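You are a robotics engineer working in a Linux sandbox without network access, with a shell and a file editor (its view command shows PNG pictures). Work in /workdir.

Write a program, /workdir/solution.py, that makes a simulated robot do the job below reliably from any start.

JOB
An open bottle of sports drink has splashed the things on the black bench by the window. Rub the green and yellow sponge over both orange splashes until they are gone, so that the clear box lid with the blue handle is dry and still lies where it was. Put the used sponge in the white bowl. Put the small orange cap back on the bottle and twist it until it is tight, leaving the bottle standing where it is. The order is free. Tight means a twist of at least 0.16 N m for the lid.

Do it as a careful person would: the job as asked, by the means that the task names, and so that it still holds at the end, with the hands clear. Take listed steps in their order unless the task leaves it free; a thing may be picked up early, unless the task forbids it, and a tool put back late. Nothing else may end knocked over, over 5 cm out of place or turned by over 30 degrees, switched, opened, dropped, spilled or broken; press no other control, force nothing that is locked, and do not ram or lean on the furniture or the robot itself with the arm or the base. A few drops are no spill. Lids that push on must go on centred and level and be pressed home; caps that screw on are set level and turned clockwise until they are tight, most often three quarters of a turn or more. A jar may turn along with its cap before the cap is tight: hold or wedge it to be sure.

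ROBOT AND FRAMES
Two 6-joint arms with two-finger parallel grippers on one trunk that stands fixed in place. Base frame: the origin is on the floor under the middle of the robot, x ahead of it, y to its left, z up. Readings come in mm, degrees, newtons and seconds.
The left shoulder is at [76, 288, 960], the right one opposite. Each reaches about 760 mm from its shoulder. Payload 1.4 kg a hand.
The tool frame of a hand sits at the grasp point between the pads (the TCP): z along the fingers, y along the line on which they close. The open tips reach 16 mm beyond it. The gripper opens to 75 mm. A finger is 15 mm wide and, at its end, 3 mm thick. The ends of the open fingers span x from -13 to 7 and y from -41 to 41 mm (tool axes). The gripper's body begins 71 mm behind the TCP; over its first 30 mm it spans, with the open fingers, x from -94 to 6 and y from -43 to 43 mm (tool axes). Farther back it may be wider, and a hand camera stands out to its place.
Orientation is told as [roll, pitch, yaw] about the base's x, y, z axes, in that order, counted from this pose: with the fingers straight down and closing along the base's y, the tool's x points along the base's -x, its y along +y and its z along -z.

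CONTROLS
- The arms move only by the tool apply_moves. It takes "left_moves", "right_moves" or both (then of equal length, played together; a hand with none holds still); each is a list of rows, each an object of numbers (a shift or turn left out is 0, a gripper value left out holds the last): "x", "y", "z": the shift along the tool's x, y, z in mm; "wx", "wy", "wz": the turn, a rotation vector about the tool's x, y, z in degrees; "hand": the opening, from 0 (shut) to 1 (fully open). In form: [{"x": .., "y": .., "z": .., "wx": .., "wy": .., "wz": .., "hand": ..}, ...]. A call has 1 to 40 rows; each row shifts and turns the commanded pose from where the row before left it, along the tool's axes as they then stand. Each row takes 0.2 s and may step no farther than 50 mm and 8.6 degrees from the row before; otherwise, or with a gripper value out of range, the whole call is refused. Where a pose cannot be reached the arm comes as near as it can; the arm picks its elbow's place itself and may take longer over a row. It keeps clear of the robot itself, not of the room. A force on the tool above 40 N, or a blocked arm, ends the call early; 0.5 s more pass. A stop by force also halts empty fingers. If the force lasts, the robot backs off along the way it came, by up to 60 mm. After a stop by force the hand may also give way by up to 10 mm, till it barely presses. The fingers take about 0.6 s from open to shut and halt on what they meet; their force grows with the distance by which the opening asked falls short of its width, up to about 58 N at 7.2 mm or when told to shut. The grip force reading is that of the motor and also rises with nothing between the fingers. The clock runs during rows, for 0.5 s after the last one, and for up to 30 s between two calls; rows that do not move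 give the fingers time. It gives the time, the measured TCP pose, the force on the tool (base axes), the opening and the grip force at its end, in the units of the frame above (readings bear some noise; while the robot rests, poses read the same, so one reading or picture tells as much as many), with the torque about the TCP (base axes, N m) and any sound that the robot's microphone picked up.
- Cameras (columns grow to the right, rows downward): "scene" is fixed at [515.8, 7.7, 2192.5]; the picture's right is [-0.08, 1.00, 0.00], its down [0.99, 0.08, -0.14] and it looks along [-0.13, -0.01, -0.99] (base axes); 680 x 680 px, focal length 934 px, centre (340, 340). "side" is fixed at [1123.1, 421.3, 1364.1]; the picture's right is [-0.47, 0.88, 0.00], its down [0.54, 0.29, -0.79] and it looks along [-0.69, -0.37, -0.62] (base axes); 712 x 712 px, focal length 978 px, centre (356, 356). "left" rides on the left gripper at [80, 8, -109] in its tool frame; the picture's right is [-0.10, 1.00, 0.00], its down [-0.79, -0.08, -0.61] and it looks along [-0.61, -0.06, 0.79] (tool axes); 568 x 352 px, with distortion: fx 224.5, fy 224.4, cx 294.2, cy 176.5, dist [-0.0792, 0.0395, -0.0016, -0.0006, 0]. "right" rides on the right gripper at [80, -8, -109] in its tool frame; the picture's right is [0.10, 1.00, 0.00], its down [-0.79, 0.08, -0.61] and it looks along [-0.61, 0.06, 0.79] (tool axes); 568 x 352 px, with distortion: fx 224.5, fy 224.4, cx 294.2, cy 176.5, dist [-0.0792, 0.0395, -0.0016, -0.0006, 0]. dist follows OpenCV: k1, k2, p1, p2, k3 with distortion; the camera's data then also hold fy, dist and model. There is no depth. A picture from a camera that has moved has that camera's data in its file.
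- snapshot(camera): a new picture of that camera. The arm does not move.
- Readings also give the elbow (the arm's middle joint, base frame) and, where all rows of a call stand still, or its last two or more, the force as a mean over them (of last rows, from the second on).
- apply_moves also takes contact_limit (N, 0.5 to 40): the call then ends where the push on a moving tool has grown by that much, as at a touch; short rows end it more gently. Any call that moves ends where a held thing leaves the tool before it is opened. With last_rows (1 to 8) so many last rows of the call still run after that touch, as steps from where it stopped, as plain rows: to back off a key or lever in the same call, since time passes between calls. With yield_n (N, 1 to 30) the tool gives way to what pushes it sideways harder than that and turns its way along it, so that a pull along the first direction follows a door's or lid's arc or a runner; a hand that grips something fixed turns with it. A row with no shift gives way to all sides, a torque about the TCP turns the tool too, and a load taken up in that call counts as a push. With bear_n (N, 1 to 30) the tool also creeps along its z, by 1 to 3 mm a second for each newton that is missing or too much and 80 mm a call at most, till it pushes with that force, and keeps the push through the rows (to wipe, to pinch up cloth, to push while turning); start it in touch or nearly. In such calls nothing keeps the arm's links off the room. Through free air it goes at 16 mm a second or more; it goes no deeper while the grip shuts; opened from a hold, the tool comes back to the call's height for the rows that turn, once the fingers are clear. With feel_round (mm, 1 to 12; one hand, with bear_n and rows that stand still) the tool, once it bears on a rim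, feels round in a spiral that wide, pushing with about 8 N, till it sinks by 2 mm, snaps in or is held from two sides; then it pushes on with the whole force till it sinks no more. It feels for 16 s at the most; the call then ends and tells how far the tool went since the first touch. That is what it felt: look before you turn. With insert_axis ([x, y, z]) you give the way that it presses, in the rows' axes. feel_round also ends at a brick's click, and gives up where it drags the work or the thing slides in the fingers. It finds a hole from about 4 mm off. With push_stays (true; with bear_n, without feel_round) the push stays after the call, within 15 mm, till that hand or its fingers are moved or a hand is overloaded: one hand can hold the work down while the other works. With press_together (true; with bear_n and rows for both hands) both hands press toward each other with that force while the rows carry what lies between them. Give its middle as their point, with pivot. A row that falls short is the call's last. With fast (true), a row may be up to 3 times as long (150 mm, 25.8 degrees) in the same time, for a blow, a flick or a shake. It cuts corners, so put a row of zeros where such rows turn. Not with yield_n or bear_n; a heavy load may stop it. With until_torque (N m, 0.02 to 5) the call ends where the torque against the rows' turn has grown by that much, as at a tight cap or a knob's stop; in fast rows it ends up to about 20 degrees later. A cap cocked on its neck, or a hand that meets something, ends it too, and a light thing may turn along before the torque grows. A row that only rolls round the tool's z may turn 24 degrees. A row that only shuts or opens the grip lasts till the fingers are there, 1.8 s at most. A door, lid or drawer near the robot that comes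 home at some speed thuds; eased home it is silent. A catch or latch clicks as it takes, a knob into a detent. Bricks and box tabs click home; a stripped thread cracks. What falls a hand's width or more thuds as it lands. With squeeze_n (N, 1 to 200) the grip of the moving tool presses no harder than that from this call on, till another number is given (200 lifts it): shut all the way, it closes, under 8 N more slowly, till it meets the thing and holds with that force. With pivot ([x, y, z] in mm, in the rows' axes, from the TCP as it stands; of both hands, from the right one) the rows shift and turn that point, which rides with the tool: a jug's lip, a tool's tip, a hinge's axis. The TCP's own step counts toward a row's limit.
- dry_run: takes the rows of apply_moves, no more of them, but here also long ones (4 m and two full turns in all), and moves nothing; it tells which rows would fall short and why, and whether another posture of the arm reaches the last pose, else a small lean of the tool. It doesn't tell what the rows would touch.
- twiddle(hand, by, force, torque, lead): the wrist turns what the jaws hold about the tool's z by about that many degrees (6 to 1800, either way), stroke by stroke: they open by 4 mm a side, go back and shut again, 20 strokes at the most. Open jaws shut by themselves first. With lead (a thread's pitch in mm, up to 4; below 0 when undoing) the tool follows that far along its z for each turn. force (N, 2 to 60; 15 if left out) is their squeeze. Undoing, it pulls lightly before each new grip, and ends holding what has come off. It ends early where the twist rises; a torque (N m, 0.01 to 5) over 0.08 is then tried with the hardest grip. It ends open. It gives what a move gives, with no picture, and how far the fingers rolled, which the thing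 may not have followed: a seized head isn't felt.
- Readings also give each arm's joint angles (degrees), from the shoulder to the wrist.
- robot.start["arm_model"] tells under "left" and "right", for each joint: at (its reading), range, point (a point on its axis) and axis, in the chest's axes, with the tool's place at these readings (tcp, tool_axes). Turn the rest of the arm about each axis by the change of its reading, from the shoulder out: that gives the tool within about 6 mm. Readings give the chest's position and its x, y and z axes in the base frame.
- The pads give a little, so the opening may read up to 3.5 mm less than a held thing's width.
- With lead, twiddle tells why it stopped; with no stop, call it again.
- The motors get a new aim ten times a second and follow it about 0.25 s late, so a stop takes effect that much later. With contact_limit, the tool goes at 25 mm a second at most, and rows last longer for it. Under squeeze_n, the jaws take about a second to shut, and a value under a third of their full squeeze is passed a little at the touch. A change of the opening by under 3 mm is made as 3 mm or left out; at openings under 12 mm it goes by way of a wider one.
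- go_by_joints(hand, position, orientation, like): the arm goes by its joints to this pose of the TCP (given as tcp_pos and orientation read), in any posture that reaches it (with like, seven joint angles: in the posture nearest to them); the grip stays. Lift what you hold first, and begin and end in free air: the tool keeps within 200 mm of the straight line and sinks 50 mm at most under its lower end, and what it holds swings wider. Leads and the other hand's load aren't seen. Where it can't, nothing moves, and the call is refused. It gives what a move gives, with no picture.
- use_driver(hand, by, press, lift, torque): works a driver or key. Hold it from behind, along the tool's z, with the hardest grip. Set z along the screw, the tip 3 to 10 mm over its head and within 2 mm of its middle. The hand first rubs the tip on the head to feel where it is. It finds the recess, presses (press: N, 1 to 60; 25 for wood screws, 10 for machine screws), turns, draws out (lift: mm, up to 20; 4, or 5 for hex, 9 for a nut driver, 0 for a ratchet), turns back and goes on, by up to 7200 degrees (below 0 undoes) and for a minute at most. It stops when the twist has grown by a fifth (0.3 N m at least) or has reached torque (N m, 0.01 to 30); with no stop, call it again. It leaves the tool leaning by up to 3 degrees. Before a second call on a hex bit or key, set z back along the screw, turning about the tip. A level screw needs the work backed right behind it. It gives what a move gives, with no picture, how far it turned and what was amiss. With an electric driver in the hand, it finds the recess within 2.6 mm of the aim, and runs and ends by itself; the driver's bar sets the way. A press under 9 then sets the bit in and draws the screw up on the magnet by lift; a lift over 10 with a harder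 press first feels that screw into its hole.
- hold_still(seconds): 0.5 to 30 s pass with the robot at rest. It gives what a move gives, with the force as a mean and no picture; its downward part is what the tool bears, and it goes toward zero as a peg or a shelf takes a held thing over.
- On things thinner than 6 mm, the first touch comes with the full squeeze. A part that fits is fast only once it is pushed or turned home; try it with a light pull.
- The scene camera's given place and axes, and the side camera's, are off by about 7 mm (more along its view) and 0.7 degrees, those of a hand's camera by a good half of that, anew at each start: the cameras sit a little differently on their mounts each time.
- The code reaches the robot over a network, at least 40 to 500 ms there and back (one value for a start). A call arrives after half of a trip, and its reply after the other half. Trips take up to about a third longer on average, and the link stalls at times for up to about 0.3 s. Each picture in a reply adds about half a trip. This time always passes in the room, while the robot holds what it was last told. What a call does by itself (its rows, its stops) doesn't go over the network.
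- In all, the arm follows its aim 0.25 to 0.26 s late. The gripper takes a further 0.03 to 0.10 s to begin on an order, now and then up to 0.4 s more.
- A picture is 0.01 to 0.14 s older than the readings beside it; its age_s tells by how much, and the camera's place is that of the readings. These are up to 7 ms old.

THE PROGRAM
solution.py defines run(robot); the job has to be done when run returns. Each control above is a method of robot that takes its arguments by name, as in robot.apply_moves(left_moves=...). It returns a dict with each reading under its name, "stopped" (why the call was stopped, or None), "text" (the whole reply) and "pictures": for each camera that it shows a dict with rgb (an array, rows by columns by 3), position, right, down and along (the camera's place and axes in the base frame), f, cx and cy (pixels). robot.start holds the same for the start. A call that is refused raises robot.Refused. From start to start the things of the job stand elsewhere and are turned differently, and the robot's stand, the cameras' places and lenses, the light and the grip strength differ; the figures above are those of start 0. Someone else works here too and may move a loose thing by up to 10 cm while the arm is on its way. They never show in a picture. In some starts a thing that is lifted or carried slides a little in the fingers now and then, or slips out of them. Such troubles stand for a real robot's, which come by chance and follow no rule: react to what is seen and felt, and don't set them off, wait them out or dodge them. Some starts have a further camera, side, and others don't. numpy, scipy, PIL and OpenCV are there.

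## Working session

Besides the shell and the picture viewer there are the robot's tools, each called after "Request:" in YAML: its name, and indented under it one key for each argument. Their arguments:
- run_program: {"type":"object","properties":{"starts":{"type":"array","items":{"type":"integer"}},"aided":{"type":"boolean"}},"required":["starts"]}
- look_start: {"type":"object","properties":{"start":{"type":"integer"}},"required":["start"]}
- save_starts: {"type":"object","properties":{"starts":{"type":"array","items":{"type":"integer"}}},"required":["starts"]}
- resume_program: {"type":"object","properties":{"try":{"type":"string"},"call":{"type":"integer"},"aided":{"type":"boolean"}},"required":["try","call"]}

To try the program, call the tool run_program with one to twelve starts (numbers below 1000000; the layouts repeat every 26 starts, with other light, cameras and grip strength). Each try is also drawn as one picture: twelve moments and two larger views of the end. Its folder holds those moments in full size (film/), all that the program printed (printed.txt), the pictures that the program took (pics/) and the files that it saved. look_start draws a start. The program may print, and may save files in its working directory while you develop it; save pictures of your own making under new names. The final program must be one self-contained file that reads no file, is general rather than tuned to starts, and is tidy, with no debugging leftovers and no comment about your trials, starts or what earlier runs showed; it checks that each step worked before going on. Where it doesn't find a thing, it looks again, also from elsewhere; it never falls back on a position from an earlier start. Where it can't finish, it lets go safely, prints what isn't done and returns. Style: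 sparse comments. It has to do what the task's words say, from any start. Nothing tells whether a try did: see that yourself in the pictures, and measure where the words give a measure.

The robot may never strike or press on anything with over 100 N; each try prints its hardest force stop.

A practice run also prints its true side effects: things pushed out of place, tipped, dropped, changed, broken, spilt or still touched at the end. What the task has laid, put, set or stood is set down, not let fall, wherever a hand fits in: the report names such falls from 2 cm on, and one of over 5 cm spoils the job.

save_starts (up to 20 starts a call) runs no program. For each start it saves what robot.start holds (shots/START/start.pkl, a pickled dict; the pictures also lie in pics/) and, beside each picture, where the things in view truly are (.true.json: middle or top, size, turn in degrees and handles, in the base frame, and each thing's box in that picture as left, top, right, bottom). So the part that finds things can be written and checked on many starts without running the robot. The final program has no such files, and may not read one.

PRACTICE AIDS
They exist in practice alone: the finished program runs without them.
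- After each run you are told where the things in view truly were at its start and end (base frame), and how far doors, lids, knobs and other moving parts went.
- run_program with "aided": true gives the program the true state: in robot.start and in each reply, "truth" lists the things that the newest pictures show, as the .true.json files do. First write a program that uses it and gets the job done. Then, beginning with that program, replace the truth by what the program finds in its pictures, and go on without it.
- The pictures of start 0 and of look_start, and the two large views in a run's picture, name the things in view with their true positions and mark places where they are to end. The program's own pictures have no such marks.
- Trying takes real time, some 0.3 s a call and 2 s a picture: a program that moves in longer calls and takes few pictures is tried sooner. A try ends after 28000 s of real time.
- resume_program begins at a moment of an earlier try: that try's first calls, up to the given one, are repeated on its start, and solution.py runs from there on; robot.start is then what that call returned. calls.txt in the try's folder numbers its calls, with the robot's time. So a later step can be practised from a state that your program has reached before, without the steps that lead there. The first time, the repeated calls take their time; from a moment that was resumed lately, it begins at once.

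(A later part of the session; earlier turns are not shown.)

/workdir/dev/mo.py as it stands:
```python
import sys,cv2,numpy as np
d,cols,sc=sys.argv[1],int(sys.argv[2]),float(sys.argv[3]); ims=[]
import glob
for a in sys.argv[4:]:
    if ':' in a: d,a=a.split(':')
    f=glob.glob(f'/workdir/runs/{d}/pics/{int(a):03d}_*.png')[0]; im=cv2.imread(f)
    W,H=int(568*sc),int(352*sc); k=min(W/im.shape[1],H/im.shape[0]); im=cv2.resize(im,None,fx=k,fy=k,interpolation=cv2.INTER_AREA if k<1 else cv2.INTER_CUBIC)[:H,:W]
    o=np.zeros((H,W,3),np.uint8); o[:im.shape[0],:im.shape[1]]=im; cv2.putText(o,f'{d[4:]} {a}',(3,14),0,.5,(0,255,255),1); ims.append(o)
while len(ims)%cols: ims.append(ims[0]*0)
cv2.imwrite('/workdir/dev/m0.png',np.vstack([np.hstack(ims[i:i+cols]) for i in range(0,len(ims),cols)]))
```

```bash
cd /workdir && grep -n "^def \|^class \|    def " solution.py
```

```text
20:def unit(v):
24:def wrap(angle, period=360.0):
28:def rot(vector):
32:def rotvec(matrix):
36:def pose(position=(0, 0, 0), matrix=None):
44:def inverse(T):
48:def apply(T, points):
52:def shifted(T, shift):
56:def nudged(T, twist):
61:def twist_between(A, B):
65:def heading(T):
69:def bearing(side, point):
74:def lean(yaw, tilt):
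79:class Posture:
82:    def __init__(self, side, T):
105:    def jacobian(self):
108:    def bent(self, angles):
115:    def torques(self, force, point):
119:    def reachable(self, stretch=508.0, roll=110.0):
124:def circle(radius, z, n=48):
129:def turned(*profile):
133:def slab(length, width, corner, *heights):
138:def finger_end(sign, opening):
144:def finger_hull(sign, opening):
166:def stencil(name, x, y):
183:class View:
186:    def __init__(self, name, picture, reading=None, opening=None):
201:    def project(self, points):
212:    def rays(self, pixels):
218:    def sees(self, points):
222:    def hide(self, points, margin=3):
230:    def sample(self, image, points):
234:    def outline(self, points, count):
251:    def edges(self, colour, rim, normals, reach):
271:class Sight:
274:    def __init__(self, view, parts, T, reach, keep=None):
290:    def misfit(self, T):
301:def flat(spread):
306:def match(view, parts, T, spread, reaches=NARROW, keep=None):
322:def candidates(view, name, zone, count=3):
353:class Unknown:
356:    def __init__(self, spread):
361:class Place(Unknown):
364:    def __init__(self, T, perched=False):
369:    def T(self):
373:class Survey:
376:    def __init__(self, side):
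382:    def error_slope(self, reading):
390:    def true_pose(self, reading):
393:    def add_view(self, view):
404:    def aim(self, view):
411:    def add_sight(self, sight, place):
416:    def terms(self, sight):
422:        def about(point):
435:    def solve(self, tolerances=(3, 1.5, 0.7, 0.7)):
465:class Trouble(Exception):
469:def line(A, B, step=30.0, turn=5.0):
477:class Arm:
480:    def __init__(self, robot, side, survey):
487:    def note(self, reply):
494:    def true(self, reading):
502:    def T(self):
505:    def as_read(self, T):
511:    def joints(self, reading):
514:    def reaches(self, T, stretch=500.0, roll=110.0):
517:    def send(self, commands, opening=None, **options):
536:    def relax(self):
543:    def follow(self, readings, play=JOINT_PLAY, force=(0, 0, 0), point=(0, 0, 0), afresh=False, **options):
562:    def move(self, T, step=30.0, **options):
565:    def travel(self, T, **options):
577:    def settle(self, T, tolerance=1.2, tries=3):
590:    def feel_down(self, T, push=2.5, point=(0, 0, 0), steps=6):
599:    def grip(self, opening, **options):
602:    def look(self):
611:def hand_spheres(side, opening):
626:def arm_spheres(side, T, opening):
633:def box_distance(points, half):
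638:def distance_to(name, points):
654:def gap_between(points, things, radii=0.0):
659:def hidden(eye, points, things):
664:def clearance(side, T, opening, things):
671:def straddle(thing, yaw, tilt, clear=2.0):
678:def room_above(side, T, opening, things):
699:class Hand:
702:    def __init__(self, robot, side):
708:    def where(self, name):
713:    def things(self, *but):
716:    def perched(self, name, T):
721:    def go_to(self, position, yaw, tilt, **options):
725:    def picture(self, margin=3, hide_held=True):
733:    def measure_fingers(self):
737:        def tips(rim):
746:    def find(self, view, name, tolerance):
762:    def observe(self, view, names=PARTS):
782:    def look(self, *names):
785:    def picture_from_above(self):
795:    def calibrate(self):
807:    def look_around(self, *needed):
820:    def confirm(self, *needed):
833:    def pick(self, name, yaw, tilt, along=0.0, higher=0.0):
835:        def facing(thing):
839:        def goal(thing, clear=2.0):
875:    def holds(self, name):
878:    def check_hold(self):
884:    def carry(self, spot):
889:        def clear(T):
903:    def set_down(self, spot):
914:    def bounds(self, name):
921:    def free_spots(self):
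938:    def put_on_bench(self, spot=None):
946:    def shove_path(self, way):
959:    def make_room(self, name, merit):
982:    def recover(self):
1001:def grown(mask, cells):
1005:def splashes(view, lid):
1018:def lanes_over(wet):
1030:class Wiper:
1033:    def __init__(self, left, right):
1039:    def grasps(hand, sponge, things):
1055:    def into_bowl(self, hand, grip, stretch=505.0):
1066:    def on_lid(self, x, y, height=0.0):
1072:    def can_wipe(self, grip):
1076:    def inspect(self):
1088:    def stroke(self, lane):
1092:        def at(x, height=0.0):
1107:    def wipe(self):
1120:    def pass_over(self, *takers):
1131:    def change_to(self, hand):
1138:    def suits(self, hand, grip):
1143:    def fetch(self):
1159:    def lay_in_bowl(self, inside):
1172:    def work(self):
1198:class Capper:
1201:    def __init__(self, hand):
1206:    def best_grasp(self, cap, tilts, things=None):
1220:    def fetch(self):
1242:    def aim(self, offset, turn=None, tip=0.0):
1248:    def offset(self):
1251:    def set_neck(self, bottle):
1255:    def turn_range(self):
1261:    def sight(self, height=None):
1283:    def bear(self, outward, push, tip=0.0):
1289:    def find_neck(self, turns):
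1299:    def touch_rim(self):
1305:    def hook(self):
1319:    def seated(self):
1325:    def seat(self):
1337:    def twist(self, angles, push):
1349:    def turned_to(self):
1352:    def stroke(self, push):
1373:    def let_go(self):
1377:    def find_cap(self):
1389:    def regrip(self):
1403:    def screw(self):
1417:    def work(self):
1431:def carry_out(job, tries=8):
1445:def withdraw(hand, troubled=False):
1459:def run(robot):
```

```bash
cd /workdir && python - <<'E'
import cv2,glob,numpy as np
rows=[]
ims=[]
for d in sorted(glob.glob('runs/042_*')):
    fs=sorted(glob.glob(d+'/film/*.png'))
    a=cv2.imread(fs[0]); b=cv2.imread(fs[-1])
    print(d,a.shape)
    o=np.hstack([cv2.resize(a,(450,450),interpolation=cv2.INTER_AREA),cv2.resize(b,(450,450),interpolation=cv2.INTER_AREA)])
    cv2.putText(o,d[14:],(3,16),0,.6,(0,255,255),2)
    ims.append(o)
cv2.imwrite('dev/e42a.png',np.vstack([np.hstack(ims[i:i+2]) for i in (0,2,4)]))
cv2.imwrite('dev/e42b.png',np.vstack([np.hstack(ims[i:i+2]) for i in (6,8)]))
E
python dev/mo.py 042_start686305 4 0.8 172 182 200 202 224 226 246 248 285 287 315 317
```

```text
runs/042_start237326 (400, 640, 3)
runs/042_start256203 (400, 640, 3)
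runs/042_start387110 (400, 640, 3)
runs/042_start503868 (400, 640, 3)
runs/042_start686305 (400, 640, 3)
runs/042_start724587 (400, 640, 3)
runs/042_start89760 (400, 640, 3)
runs/042_start931702 (400, 640, 3)
runs/042_start94879 (400, 640, 3)
runs/042_start958913 (400, 640, 3)
```

```bash
cd /workdir && sed -n 1195,1475p solution.py
```

```text
CAPPED = [("orange", turned((16, RING_HEIGHT - 1), (CAP_RADIUS, 215.3), (CAP_RADIUS - 1.2, 216.5)), 48)]


class Capper:
    """Puts the cap on with the right hand. Offsets are the cap's mouth from the neck's top: outward, left, up."""

    def __init__(self, hand):
        self.hand, self.arm = hand, hand.arm
        self.neck = self.turn = self.drag = None
        self.on_neck, self.total, self.tightness = False, 0.0, 0.0

    def best_grasp(self, cap, tilts, things=None):
        """The merit, yaw and tilt of the best way to reach a cap on the bench; merit is below 0 if there is none."""
        things, options = things or self.hand.things("cap"), [(-1, 0, 0)]
        for tilt in tilts:
            for yaw in range(-120, 121, 10):
                T = straddle(cap, yaw, tilt)
                if Posture("right", T).reachable(508) and self.arm.reaches(T):
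                    gap = room_above("right", T, OPENING["cap"], things)
                    if gap > 3:
                        blind = hidden(apply(T, self.arm.mount[:3, 3]), apply(cap, circle(16, 3, 6)), things).mean()
                        merit = 30 + min(gap, 25) - 0.5 * abs(tilt - 15) - 0.02 * abs(yaw) - 12 * blind
                        options.append((merit, yaw, tilt))
        return max(options)

    def fetch(self):
        """Take the cap; a hand that has to lean far for it sees the neck badly, so it first brings it nearer."""
        hand = self.hand
        for again in (False, True):
            cap = hand.where("cap")
            if self.best_grasp(cap, range(0, 51, 5))[0] < 0:
                hand.make_room("cap", lambda things: self.best_grasp(cap, range(0, 51, 10), things)[0])
            merit, yaw, tilt = self.best_grasp(hand.where("cap"), range(0, 21, 5))
            if merit < 0:
                merit, yaw, tilt = self.best_grasp(hand.where("cap"), range(25, 51, 5))
            if merit < 0:
                raise Trouble("no room for the hand at the cap")
            hand.pick("cap", yaw, tilt)
            if tilt <= 20 or again:
                return
            merit, spot = max(((self.best_grasp(spot, (15, 20))[0], spot) for spot in islice(hand.free_spots(), 60)),
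                              key=lambda option: option[0], default=(-1, None))
            if merit < 36:
                return
            hand.put_on_bench(spot)
            hand.look_around("cap")

    def aim(self, offset, turn=None, tip=0.0):
        """The tool's pose for an offset, with the cap turned and its outer side tipped down."""
        turn = self.turn if turn is None else turn
        return self.neck @ pose(offset, rot([0, tip, 0]) @ rot([0, 0, turn])) @ inverse(self.hand.grip)

    @property
    def offset(self):
        return (inverse(self.neck) @ self.arm.T @ self.hand.grip)[:3, 3]

    def set_neck(self, bottle):
        top = apply(bottle, BOTTLE_HEIGHT * UP)
        self.neck = pose(top, rot([0, 0, bearing("right", top)]))

    def turn_range(self):
        turns = [turn for turn in range(-120, 121, 5) if self.arm.reaches(self.aim([0, 0, 0], turn), roll=108)]
        if len(turns) < 12:
            raise Trouble("the bottle is out of reach")
        return min(turns), max(turns)

    def sight(self, height=None):
        """Find the held cap and the bottle's ring in one picture; height is the cap's, where a touch tells it."""
        self.hand.check_hold()
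        view = self.hand.picture(1, hide_held=False)
        eye, expected = view.T[:3, 3], view.tool @ self.hand.grip
        cap = match(view, PARTS["cap"], expected, flat(3))
        askew = match(view, PARTS["cap"], expected, np.array([8, 8, 0, 3, 3, 0.0]))
        pivot = twist_between(expected, askew.T)[:3] @ view.tool[:3, 1]
        if cap.quality < 0.6 and askew.quality > 0.8 and abs(pivot) > 11:
            raise Trouble("the cap has turned in the fingers")
        ray = unit(cap.T[:3, 3] - eye)
        away = (expected[:3, 3] - eye) @ ray if height is None else (self.neck[2, 3] + height - eye[2]) / ray[2]
        view.hide(apply(cap.T, PARTS["cap"][0][1]), 1)
        guesses = [self.neck[:3, 3], eye + away * ray]
        ring = max((match(view, PARTS["bottle"], pose([x, y, BENCH]), flat(4))
                    for x, y, _ in guesses), key=lambda sight: sight.good)
        if max(cap.quality, askew.quality - 0.2) < 0.5 or ring.good < 10:
            return False
        self.hand.grip[:3, 3] = apply(inverse(view.tool), eye + away * ray)
        self.neck[:2, 3] = ring.T[:2, 3]
        return True

    def bear(self, outward, push, tip=0.0):
        """Lean on what is under the cap and return the height reached."""
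        T = self.aim([outward, 0, self.offset[2] - 1], tip=tip)
        self.arm.follow([self.arm.as_read(T)] * 3, force=-push * UP, point=self.hand.grip[:3, 3])
        return self.offset[2]

    def find_neck(self, turns):
        for turn in turns:
            self.turn = turn
            if np.linalg.norm(self.offset[:2]) > 30:
                self.arm.travel(self.aim([0, 0, 35]))
            else:
                self.arm.move(self.aim([0, 0, 35]))
            self.hand.confirm("bottle")
            self.set_neck(self.hand.where("bottle"))

    def touch_rim(self):
        self.arm.move(self.aim([4, 0, 10]), step=6)
        self.sight()
        self.arm.move(self.aim([4, 0, 1]), step=2)
        self.arm.feel_down(self.aim([4, 0, 0]), point=self.hand.grip[:3, 3])

    def hook(self):
        """Bring the tipped cap in aslant, so that its low side catches the neck, and lay it level."""
        self.arm.move(self.aim(self.offset * [1, 1, 0] + 9 * UP), step=2)
        start = [9, 0, 9.5]
        self.arm.move(self.aim(start, tip=HOOK_TIP), step=3)
        self.sight()
        for _ in range(4):
            if abs(self.offset[1]) < 0.5:
                break
            self.arm.move(self.aim(start, tip=HOOK_TIP), step=3)
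        self.arm.follow([self.arm.as_read(self.aim([d, 0, d + 0.5], tip=HOOK_TIP)) for d in np.arange(8, -4.1, -1)])
        for outward, push, share in ((-2, 2.5, 1), (-1.5, 2.5, 0.6), (-1, 3, 0.3), (0, 3, 0), (0, 5, 0)):
            self.bear(outward, push, HOOK_TIP * share)

    def seated(self):
        """Whether the cap has sunk over the neck; either way its place in the hand is measured anew."""
        sunk = self.offset[2] < -4
        seen = self.sight(-SEAT_DEPTH if sunk else 0.0)
        return sunk and (not seen or np.linalg.norm(self.offset[:2]) < 3)

    def seat(self):
        self.set_neck(self.hand.where("bottle"))
        last = min(self.turn_range()[1] - 5, 85)
        self.find_neck([0, last / 2, last])
        self.touch_rim()
        for _ in range(5):
            if self.seated():
                self.hand.held, self.on_neck, self.total, self.tightness = None, True, 0.0, 0.0
                return
            self.hook()
        raise Trouble("the cap does not go over the neck")

    def twist(self, angles, push):
        """Turn clockwise about the cap's axis, bearing straight down on it; returns the torque read."""
        T = self.arm.T
        centre = apply(T, self.hand.grip[:3, 3])
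        poses = [pose(centre, rot([0, 0, -angle])) @ pose(-centre) @ T for angle in angles]
        self.arm.follow([self.arm.as_read(T) for T in poses],
                        force=-push * UP, point=self.hand.grip[:3, 3], afresh=True)
        if push >= PRESS and self.arm.force[2] < 10 or np.linalg.norm(self.offset[:2]) > 30:
            raise Trouble("the push on the cap has given way")
        return self.arm.torque[2]

    @property
    def turned_to(self):
        return heading(inverse(self.neck) @ self.arm.T @ self.hand.grip)

    def stroke(self, push):
        """Turn as far as the wrist goes or till the cap resists; the push keeps the bottle from turning along.
        Returns the twist if the cap resisted from the first."""
        start, end = self.total + self.turned_to, max(self.turn_range()[0] + 15, -75)
        self.twist([0] * 4, push)
        idle = np.mean([self.twist([0] * 2, push) for _ in range(2)])
        drag, felt = idle + WRIST_DRAG if self.drag is None else self.drag, []
        while self.turned_to > end and len(felt) < 30:
            felt.append(self.twist([4, 8], push))
            self.total = start - self.turned_to
            usual = np.median(([max(drag, idle + WRIST_DRAG)] * 8 + felt)[-11:-3])
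            at_once = len(felt) == 2 and np.mean(felt) > drag + TIGHT + TORQUE_NOISE
            if at_once or len(felt) > 2 and np.mean(felt[-3:]) > usual + 0.085:
                break
        if len(felt) > 7:
            self.drag = np.mean(felt[:5])
        for share in (0.5, 0.25, 0.1, 0):
            self.twist([0] * 2, share * push)
        self.let_go()
        return np.mean(sorted(felt)[-2:]) - drag if 1 < len(felt) < 5 else 0.0

    def let_go(self):
        self.arm.grip(48)
        self.arm.move(shifted(self.arm.T, 25 * UP), step=8)

    def find_cap(self):
        """Centre on the cap where it sits on the neck."""
        view = self.hand.picture(1)
        cap = match(view, CAPPED, pose([*self.neck[:2, 3], BENCH]), flat(5), WIDE)
        top = apply(cap.T, turned((5, 216), (10, 216)))[None]
        tone = np.median(view.sample(view.colour["orange"] / (view.colour["grey"] + 30), top))
        if tone < 0.25:
            self.on_neck = False
            raise Trouble("the cap is not on the bottle")
        if cap.quality > 0.4:
            self.neck[:2, 3] = cap.T[:2, 3]

    def regrip(self):
        """Take the cap on the neck with the wrist right above it, where the push is steadiest."""
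        self.hand.grip = inverse(straddle(np.eye(4), 0, WRIST_ABOVE_CAP))
        self.turn = min(self.turn_range()[1] - 5, 85)
        turns = np.linspace(self.turned_to, self.turn, 30)
        self.arm.follow([self.arm.as_read(self.aim([0, 0, 20], turn)) for turn in turns])
        for height in (12, -SEAT_DEPTH):
            self.arm.move(self.aim([0, 0, height]), step=6)
            self.find_cap()
        self.arm.settle(self.aim([0, 0, -SEAT_DEPTH]), 1.5)
        self.arm.grip(20, squeeze_n=CAP_SQUEEZE)
        if not self.hand.holds("cap"):
            raise Trouble("the fingers missed the cap")

    def screw(self):
        """Stroke by stroke till the cap is tight; a twist that is only just enough is given a second time."""
        self.arm.relax()
        if self.arm.T[2, 2] > -np.cos(np.radians(28)):
            self.let_go()
            self.regrip()
        for _ in range(6):
            before, twist = self.tightness, self.stroke(PRESS + 3 * (self.total > 230))
            self.tightness = max(before, twist) if self.total > 180 else 0.0
            if before > TIGHT or self.tightness > TIGHT + TORQUE_NOISE:
                return self.find_cap()
            self.regrip()
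        raise Trouble("the cap does not come tight")

    def work(self):
        hand = self.hand
        if self.on_neck:
            self.regrip()
        else:
            if hand.held:
                hand.look_around("bottle")
                hand.put_on_bench()
            hand.look_around("cap", "bottle")
            self.fetch()
            self.seat()
        self.screw()


def carry_out(job, tries=8):
    """Work at a job, starting over after trouble. Returns None, or what kept it from being done."""
    problem = None
    for _ in range(tries):
        try:
            if problem:
                job.hand.recover()
            return job.work()
        except Exception as trouble:
            problem = str(trouble) or type(trouble).__name__
            print(f"Interrupted: {problem}.")
    return problem


def withdraw(hand, troubled=False):
    """Set down whatever is still held, and take the hand away."""
    for _ in range(3):
        try:
            if troubled:
                hand.recover()
            if hand.held:
                hand.put_on_bench()
            return hand.go_to(*REST)
        except Exception as trouble:
            troubled = True
            print(f"Interrupted while withdrawing: {trouble}.")


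def run(robot):
    left, right = Hand(robot, "left"), Hand(robot, "right")
    withdraw(right)

    wiper = Wiper(left, right)
    problem = carry_out(wiper)
    withdraw(wiper.hand, bool(problem))
    print("The lid is dry." if wiper.wiped and not wiper.wet.any() else "Not done: the lid is not dry.")
    print(f"Not done: the sponge is not in the bowl ({problem})." if problem else "The sponge is in the bowl.")

    capper = Capper(right)
    problem = carry_out(capper)
    withdraw(right, bool(problem))
    if problem:
        print(f"Not done: the cap is not tight on the bottle ({problem}).")
    else:
        print(f"The cap is on, turned by {capper.total:.0f} degrees and twisted with {capper.tightness:.2f} N m.")
```

View /workdir/dev/m0.png

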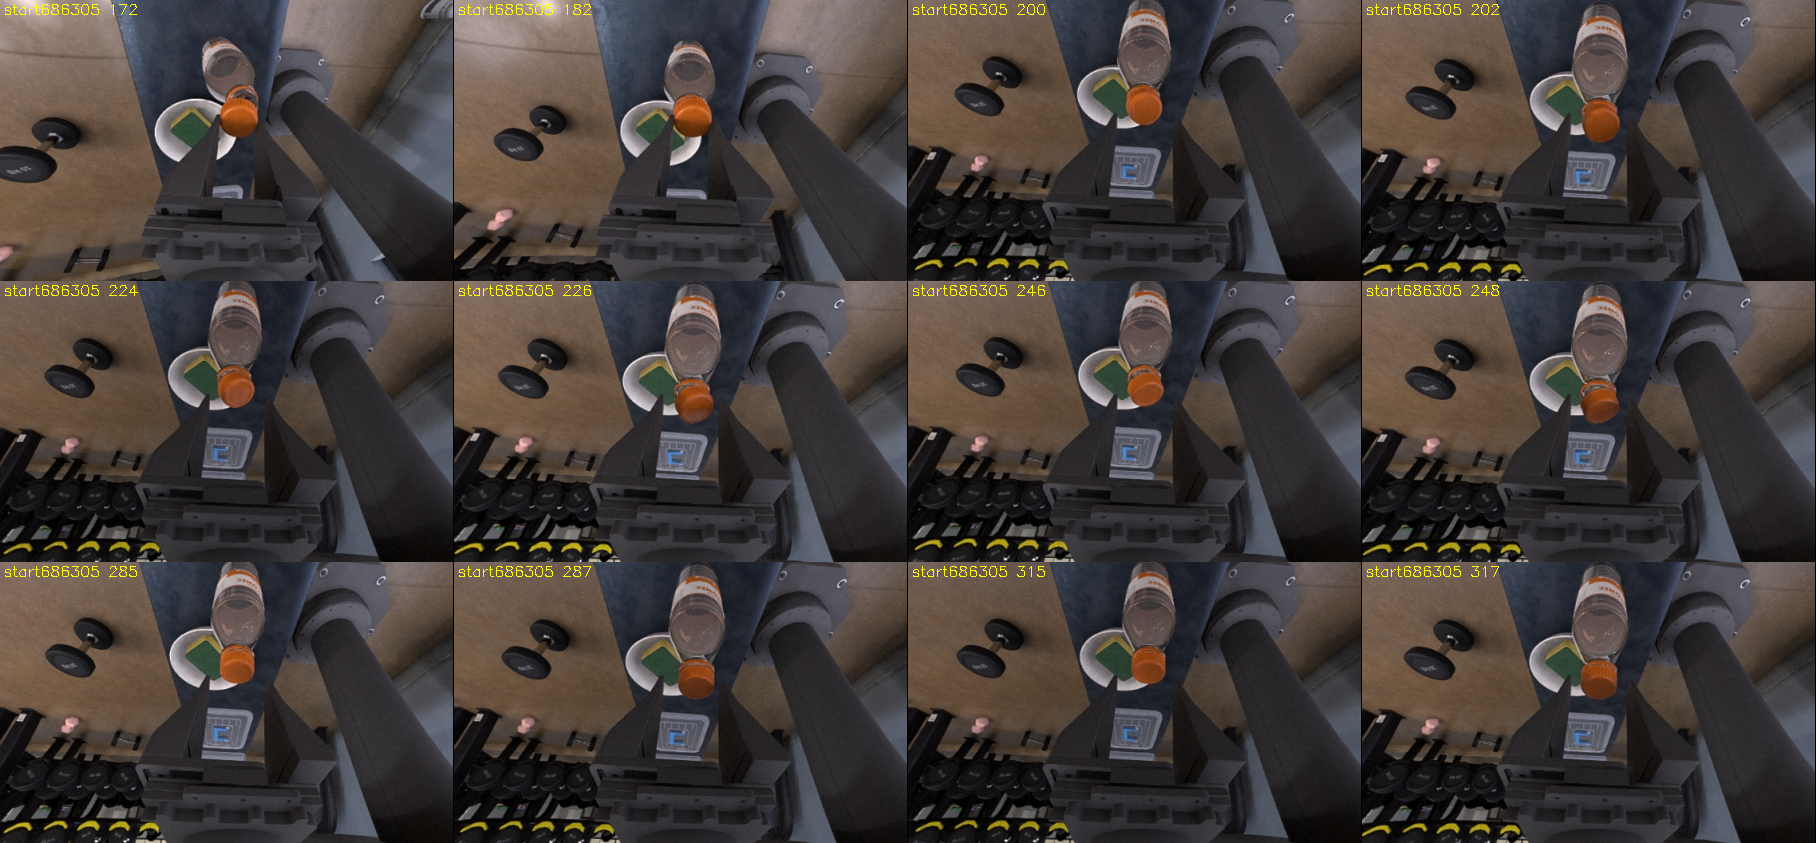

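View /workdir/dev/e42a.png

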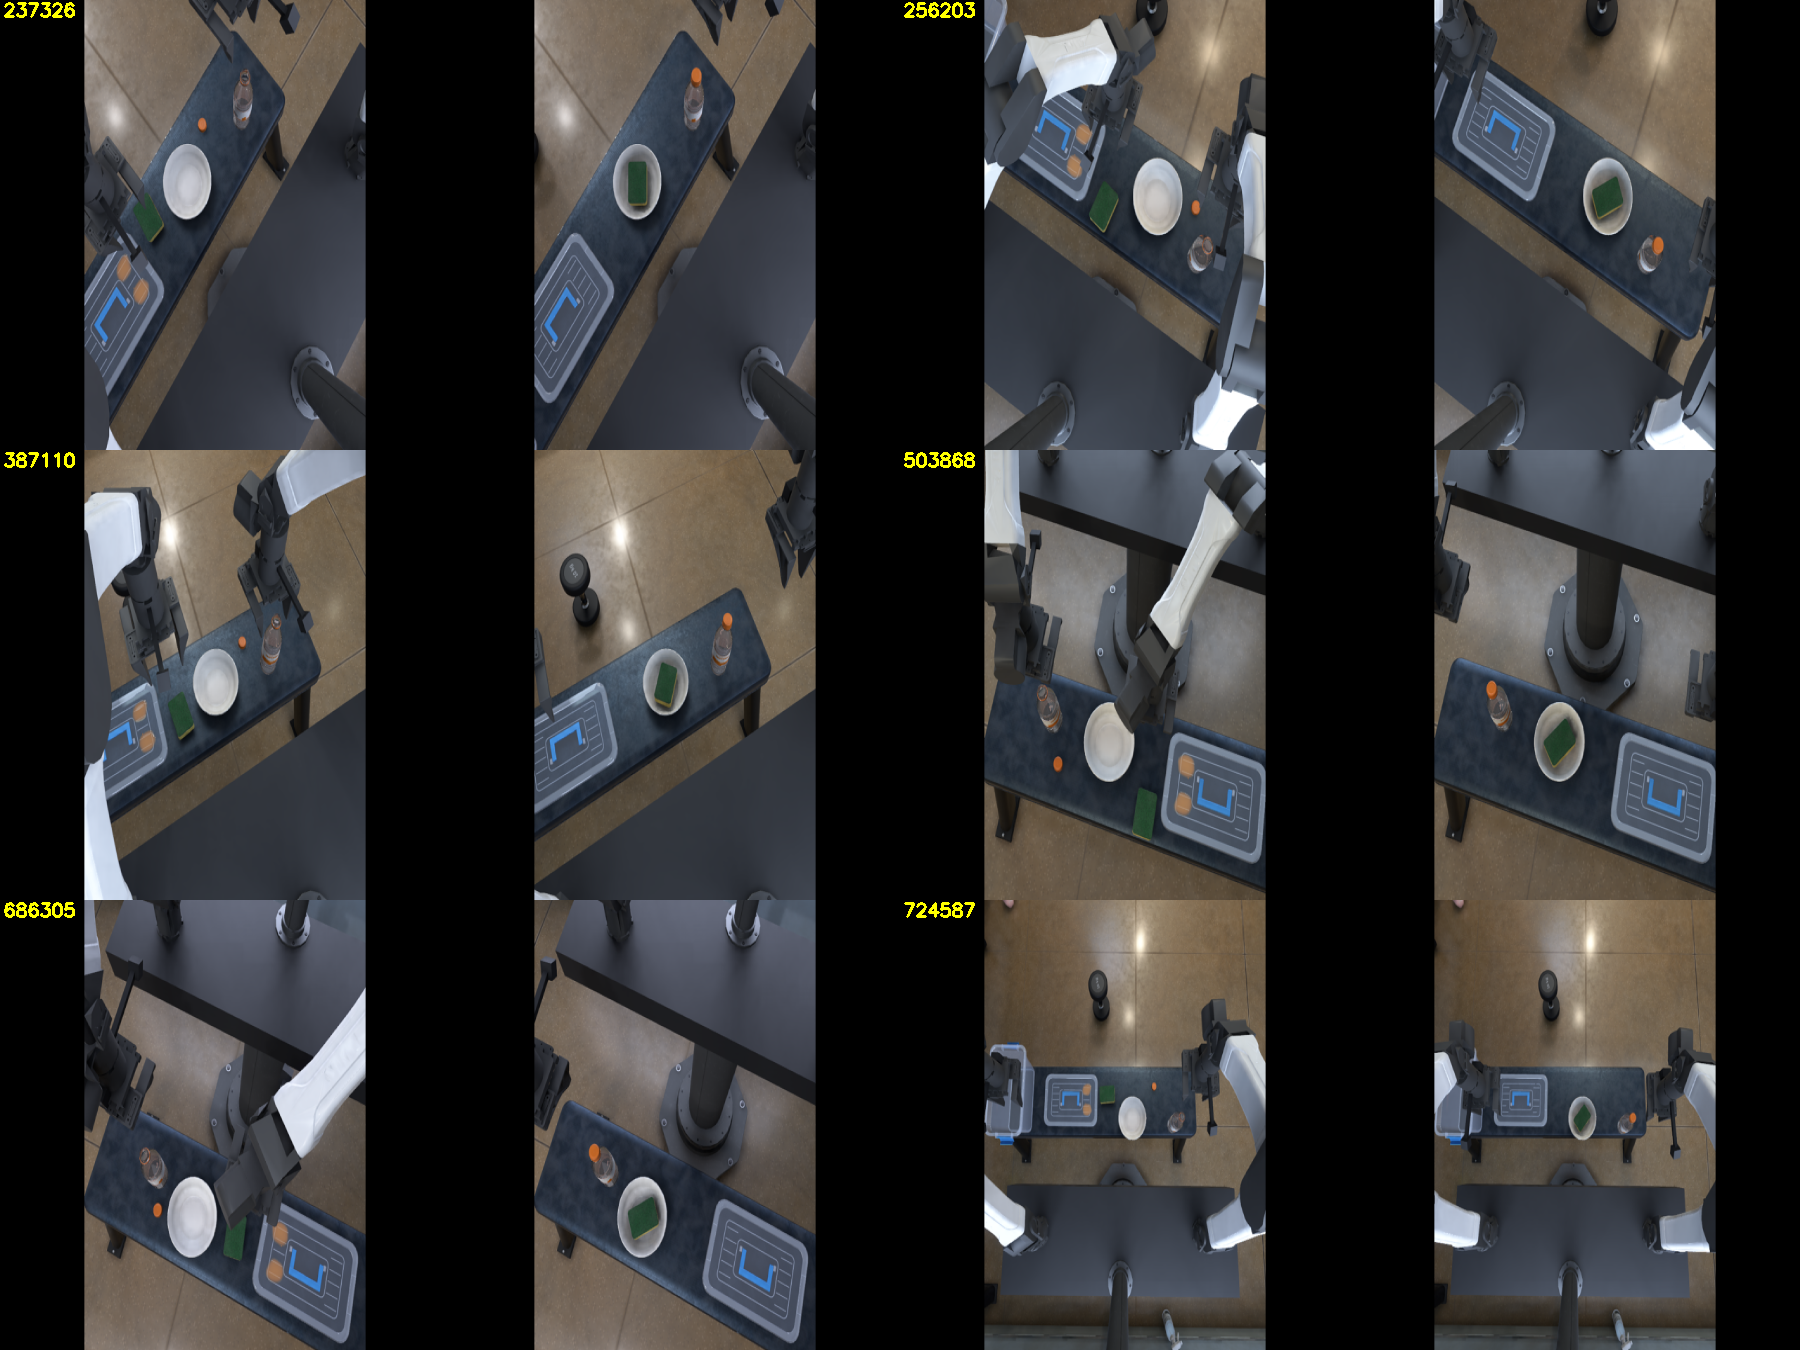

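View /workdir/dev/e42b.png

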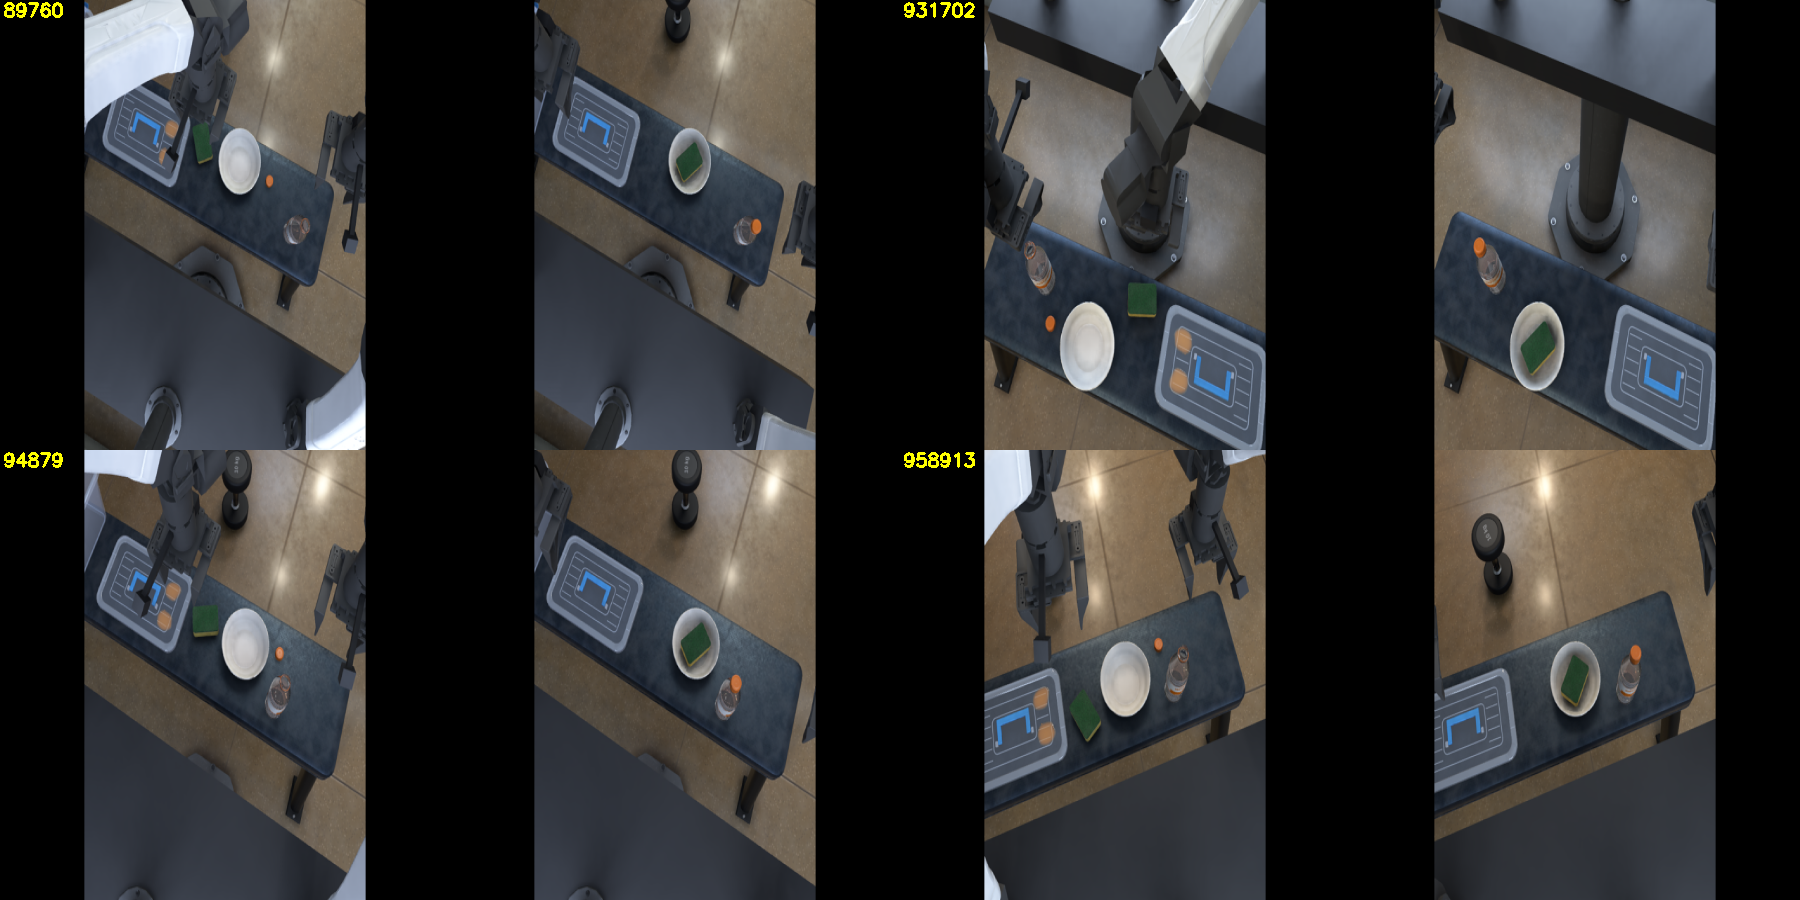

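```bash
cd /workdir && python - <<'E'
import cv2,glob,numpy as np
ims=[]
def crop(d,n):
    im=cv2.imread(f'runs/{d}/pics/{n:03d}_right.png')
    c=im[70:200,240:370]
    c=cv2.resize(c,None,fx=2.7,fy=2.7,interpolation=cv2.INTER_CUBIC)
    c=np.clip(c.astype(float)*1.25,0,255).astype(np.uint8)
    cv2.putText(c,f'{d[9:]} {n}',(3,14),0,.5,(0,255,255),1)
    return c
for n in (172,182,200,202,224,226,246,248,285,287,315,317): ims.append(crop('042_start686305',n))
import os
d='042_start503868'
ns=sorted(int(os.path.basename(f)[:3]) for f in glob.glob(f'runs/{d}/pics/*_right.png'))
print(ns)
for n in ns[-9:-1]: ims.append(crop(d,n))
cv2.imwrite('dev/m0.png',np.vstack([np.hstack(ims[i:i+5]) for i in range(0,20,5)]))
E
sed -n 140,172p runs/042_start686305/calls.txt
```

```text
[0, 134, 136, 140, 142, 145, 147, 148, 152, 154, 160, 166, 172, 174, 177, 179, 183, 187, 199, 237, 239, 267, 269, 284]
140 229.2 s snapshot
141 231.3 s apply_moves
142 232.5 s apply_moves
143 233.7 s apply_moves
144 234.9 s apply_moves
145 235.0 s snapshot
146 238.0 s apply_moves
147 240.2 s apply_moves
148 240.2 s snapshot
149 241.3 s apply_moves
150 242.3 s apply_moves
151 245.6 s apply_moves
152 246.8 s apply_moves
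153 248.0 s apply_moves
154 249.2 s apply_moves
155 250.4 s apply_moves
156 251.6 s apply_moves
157 251.7 s snapshot
158 252.6 s go_by_joints
159 254.1 s apply_moves
160 255.1 s apply_moves
161 256.1 s apply_moves
162 257.1 s apply_moves
163 258.1 s apply_moves
164 259.1 s apply_moves
165 260.1 s apply_moves
166 261.1 s apply_moves
167 262.1 s apply_moves
168 263.1 s apply_moves
169 264.1 s apply_moves
170 265.1 s apply_moves
171 267.1 s apply_moves
172 274.3 s apply_moves
```

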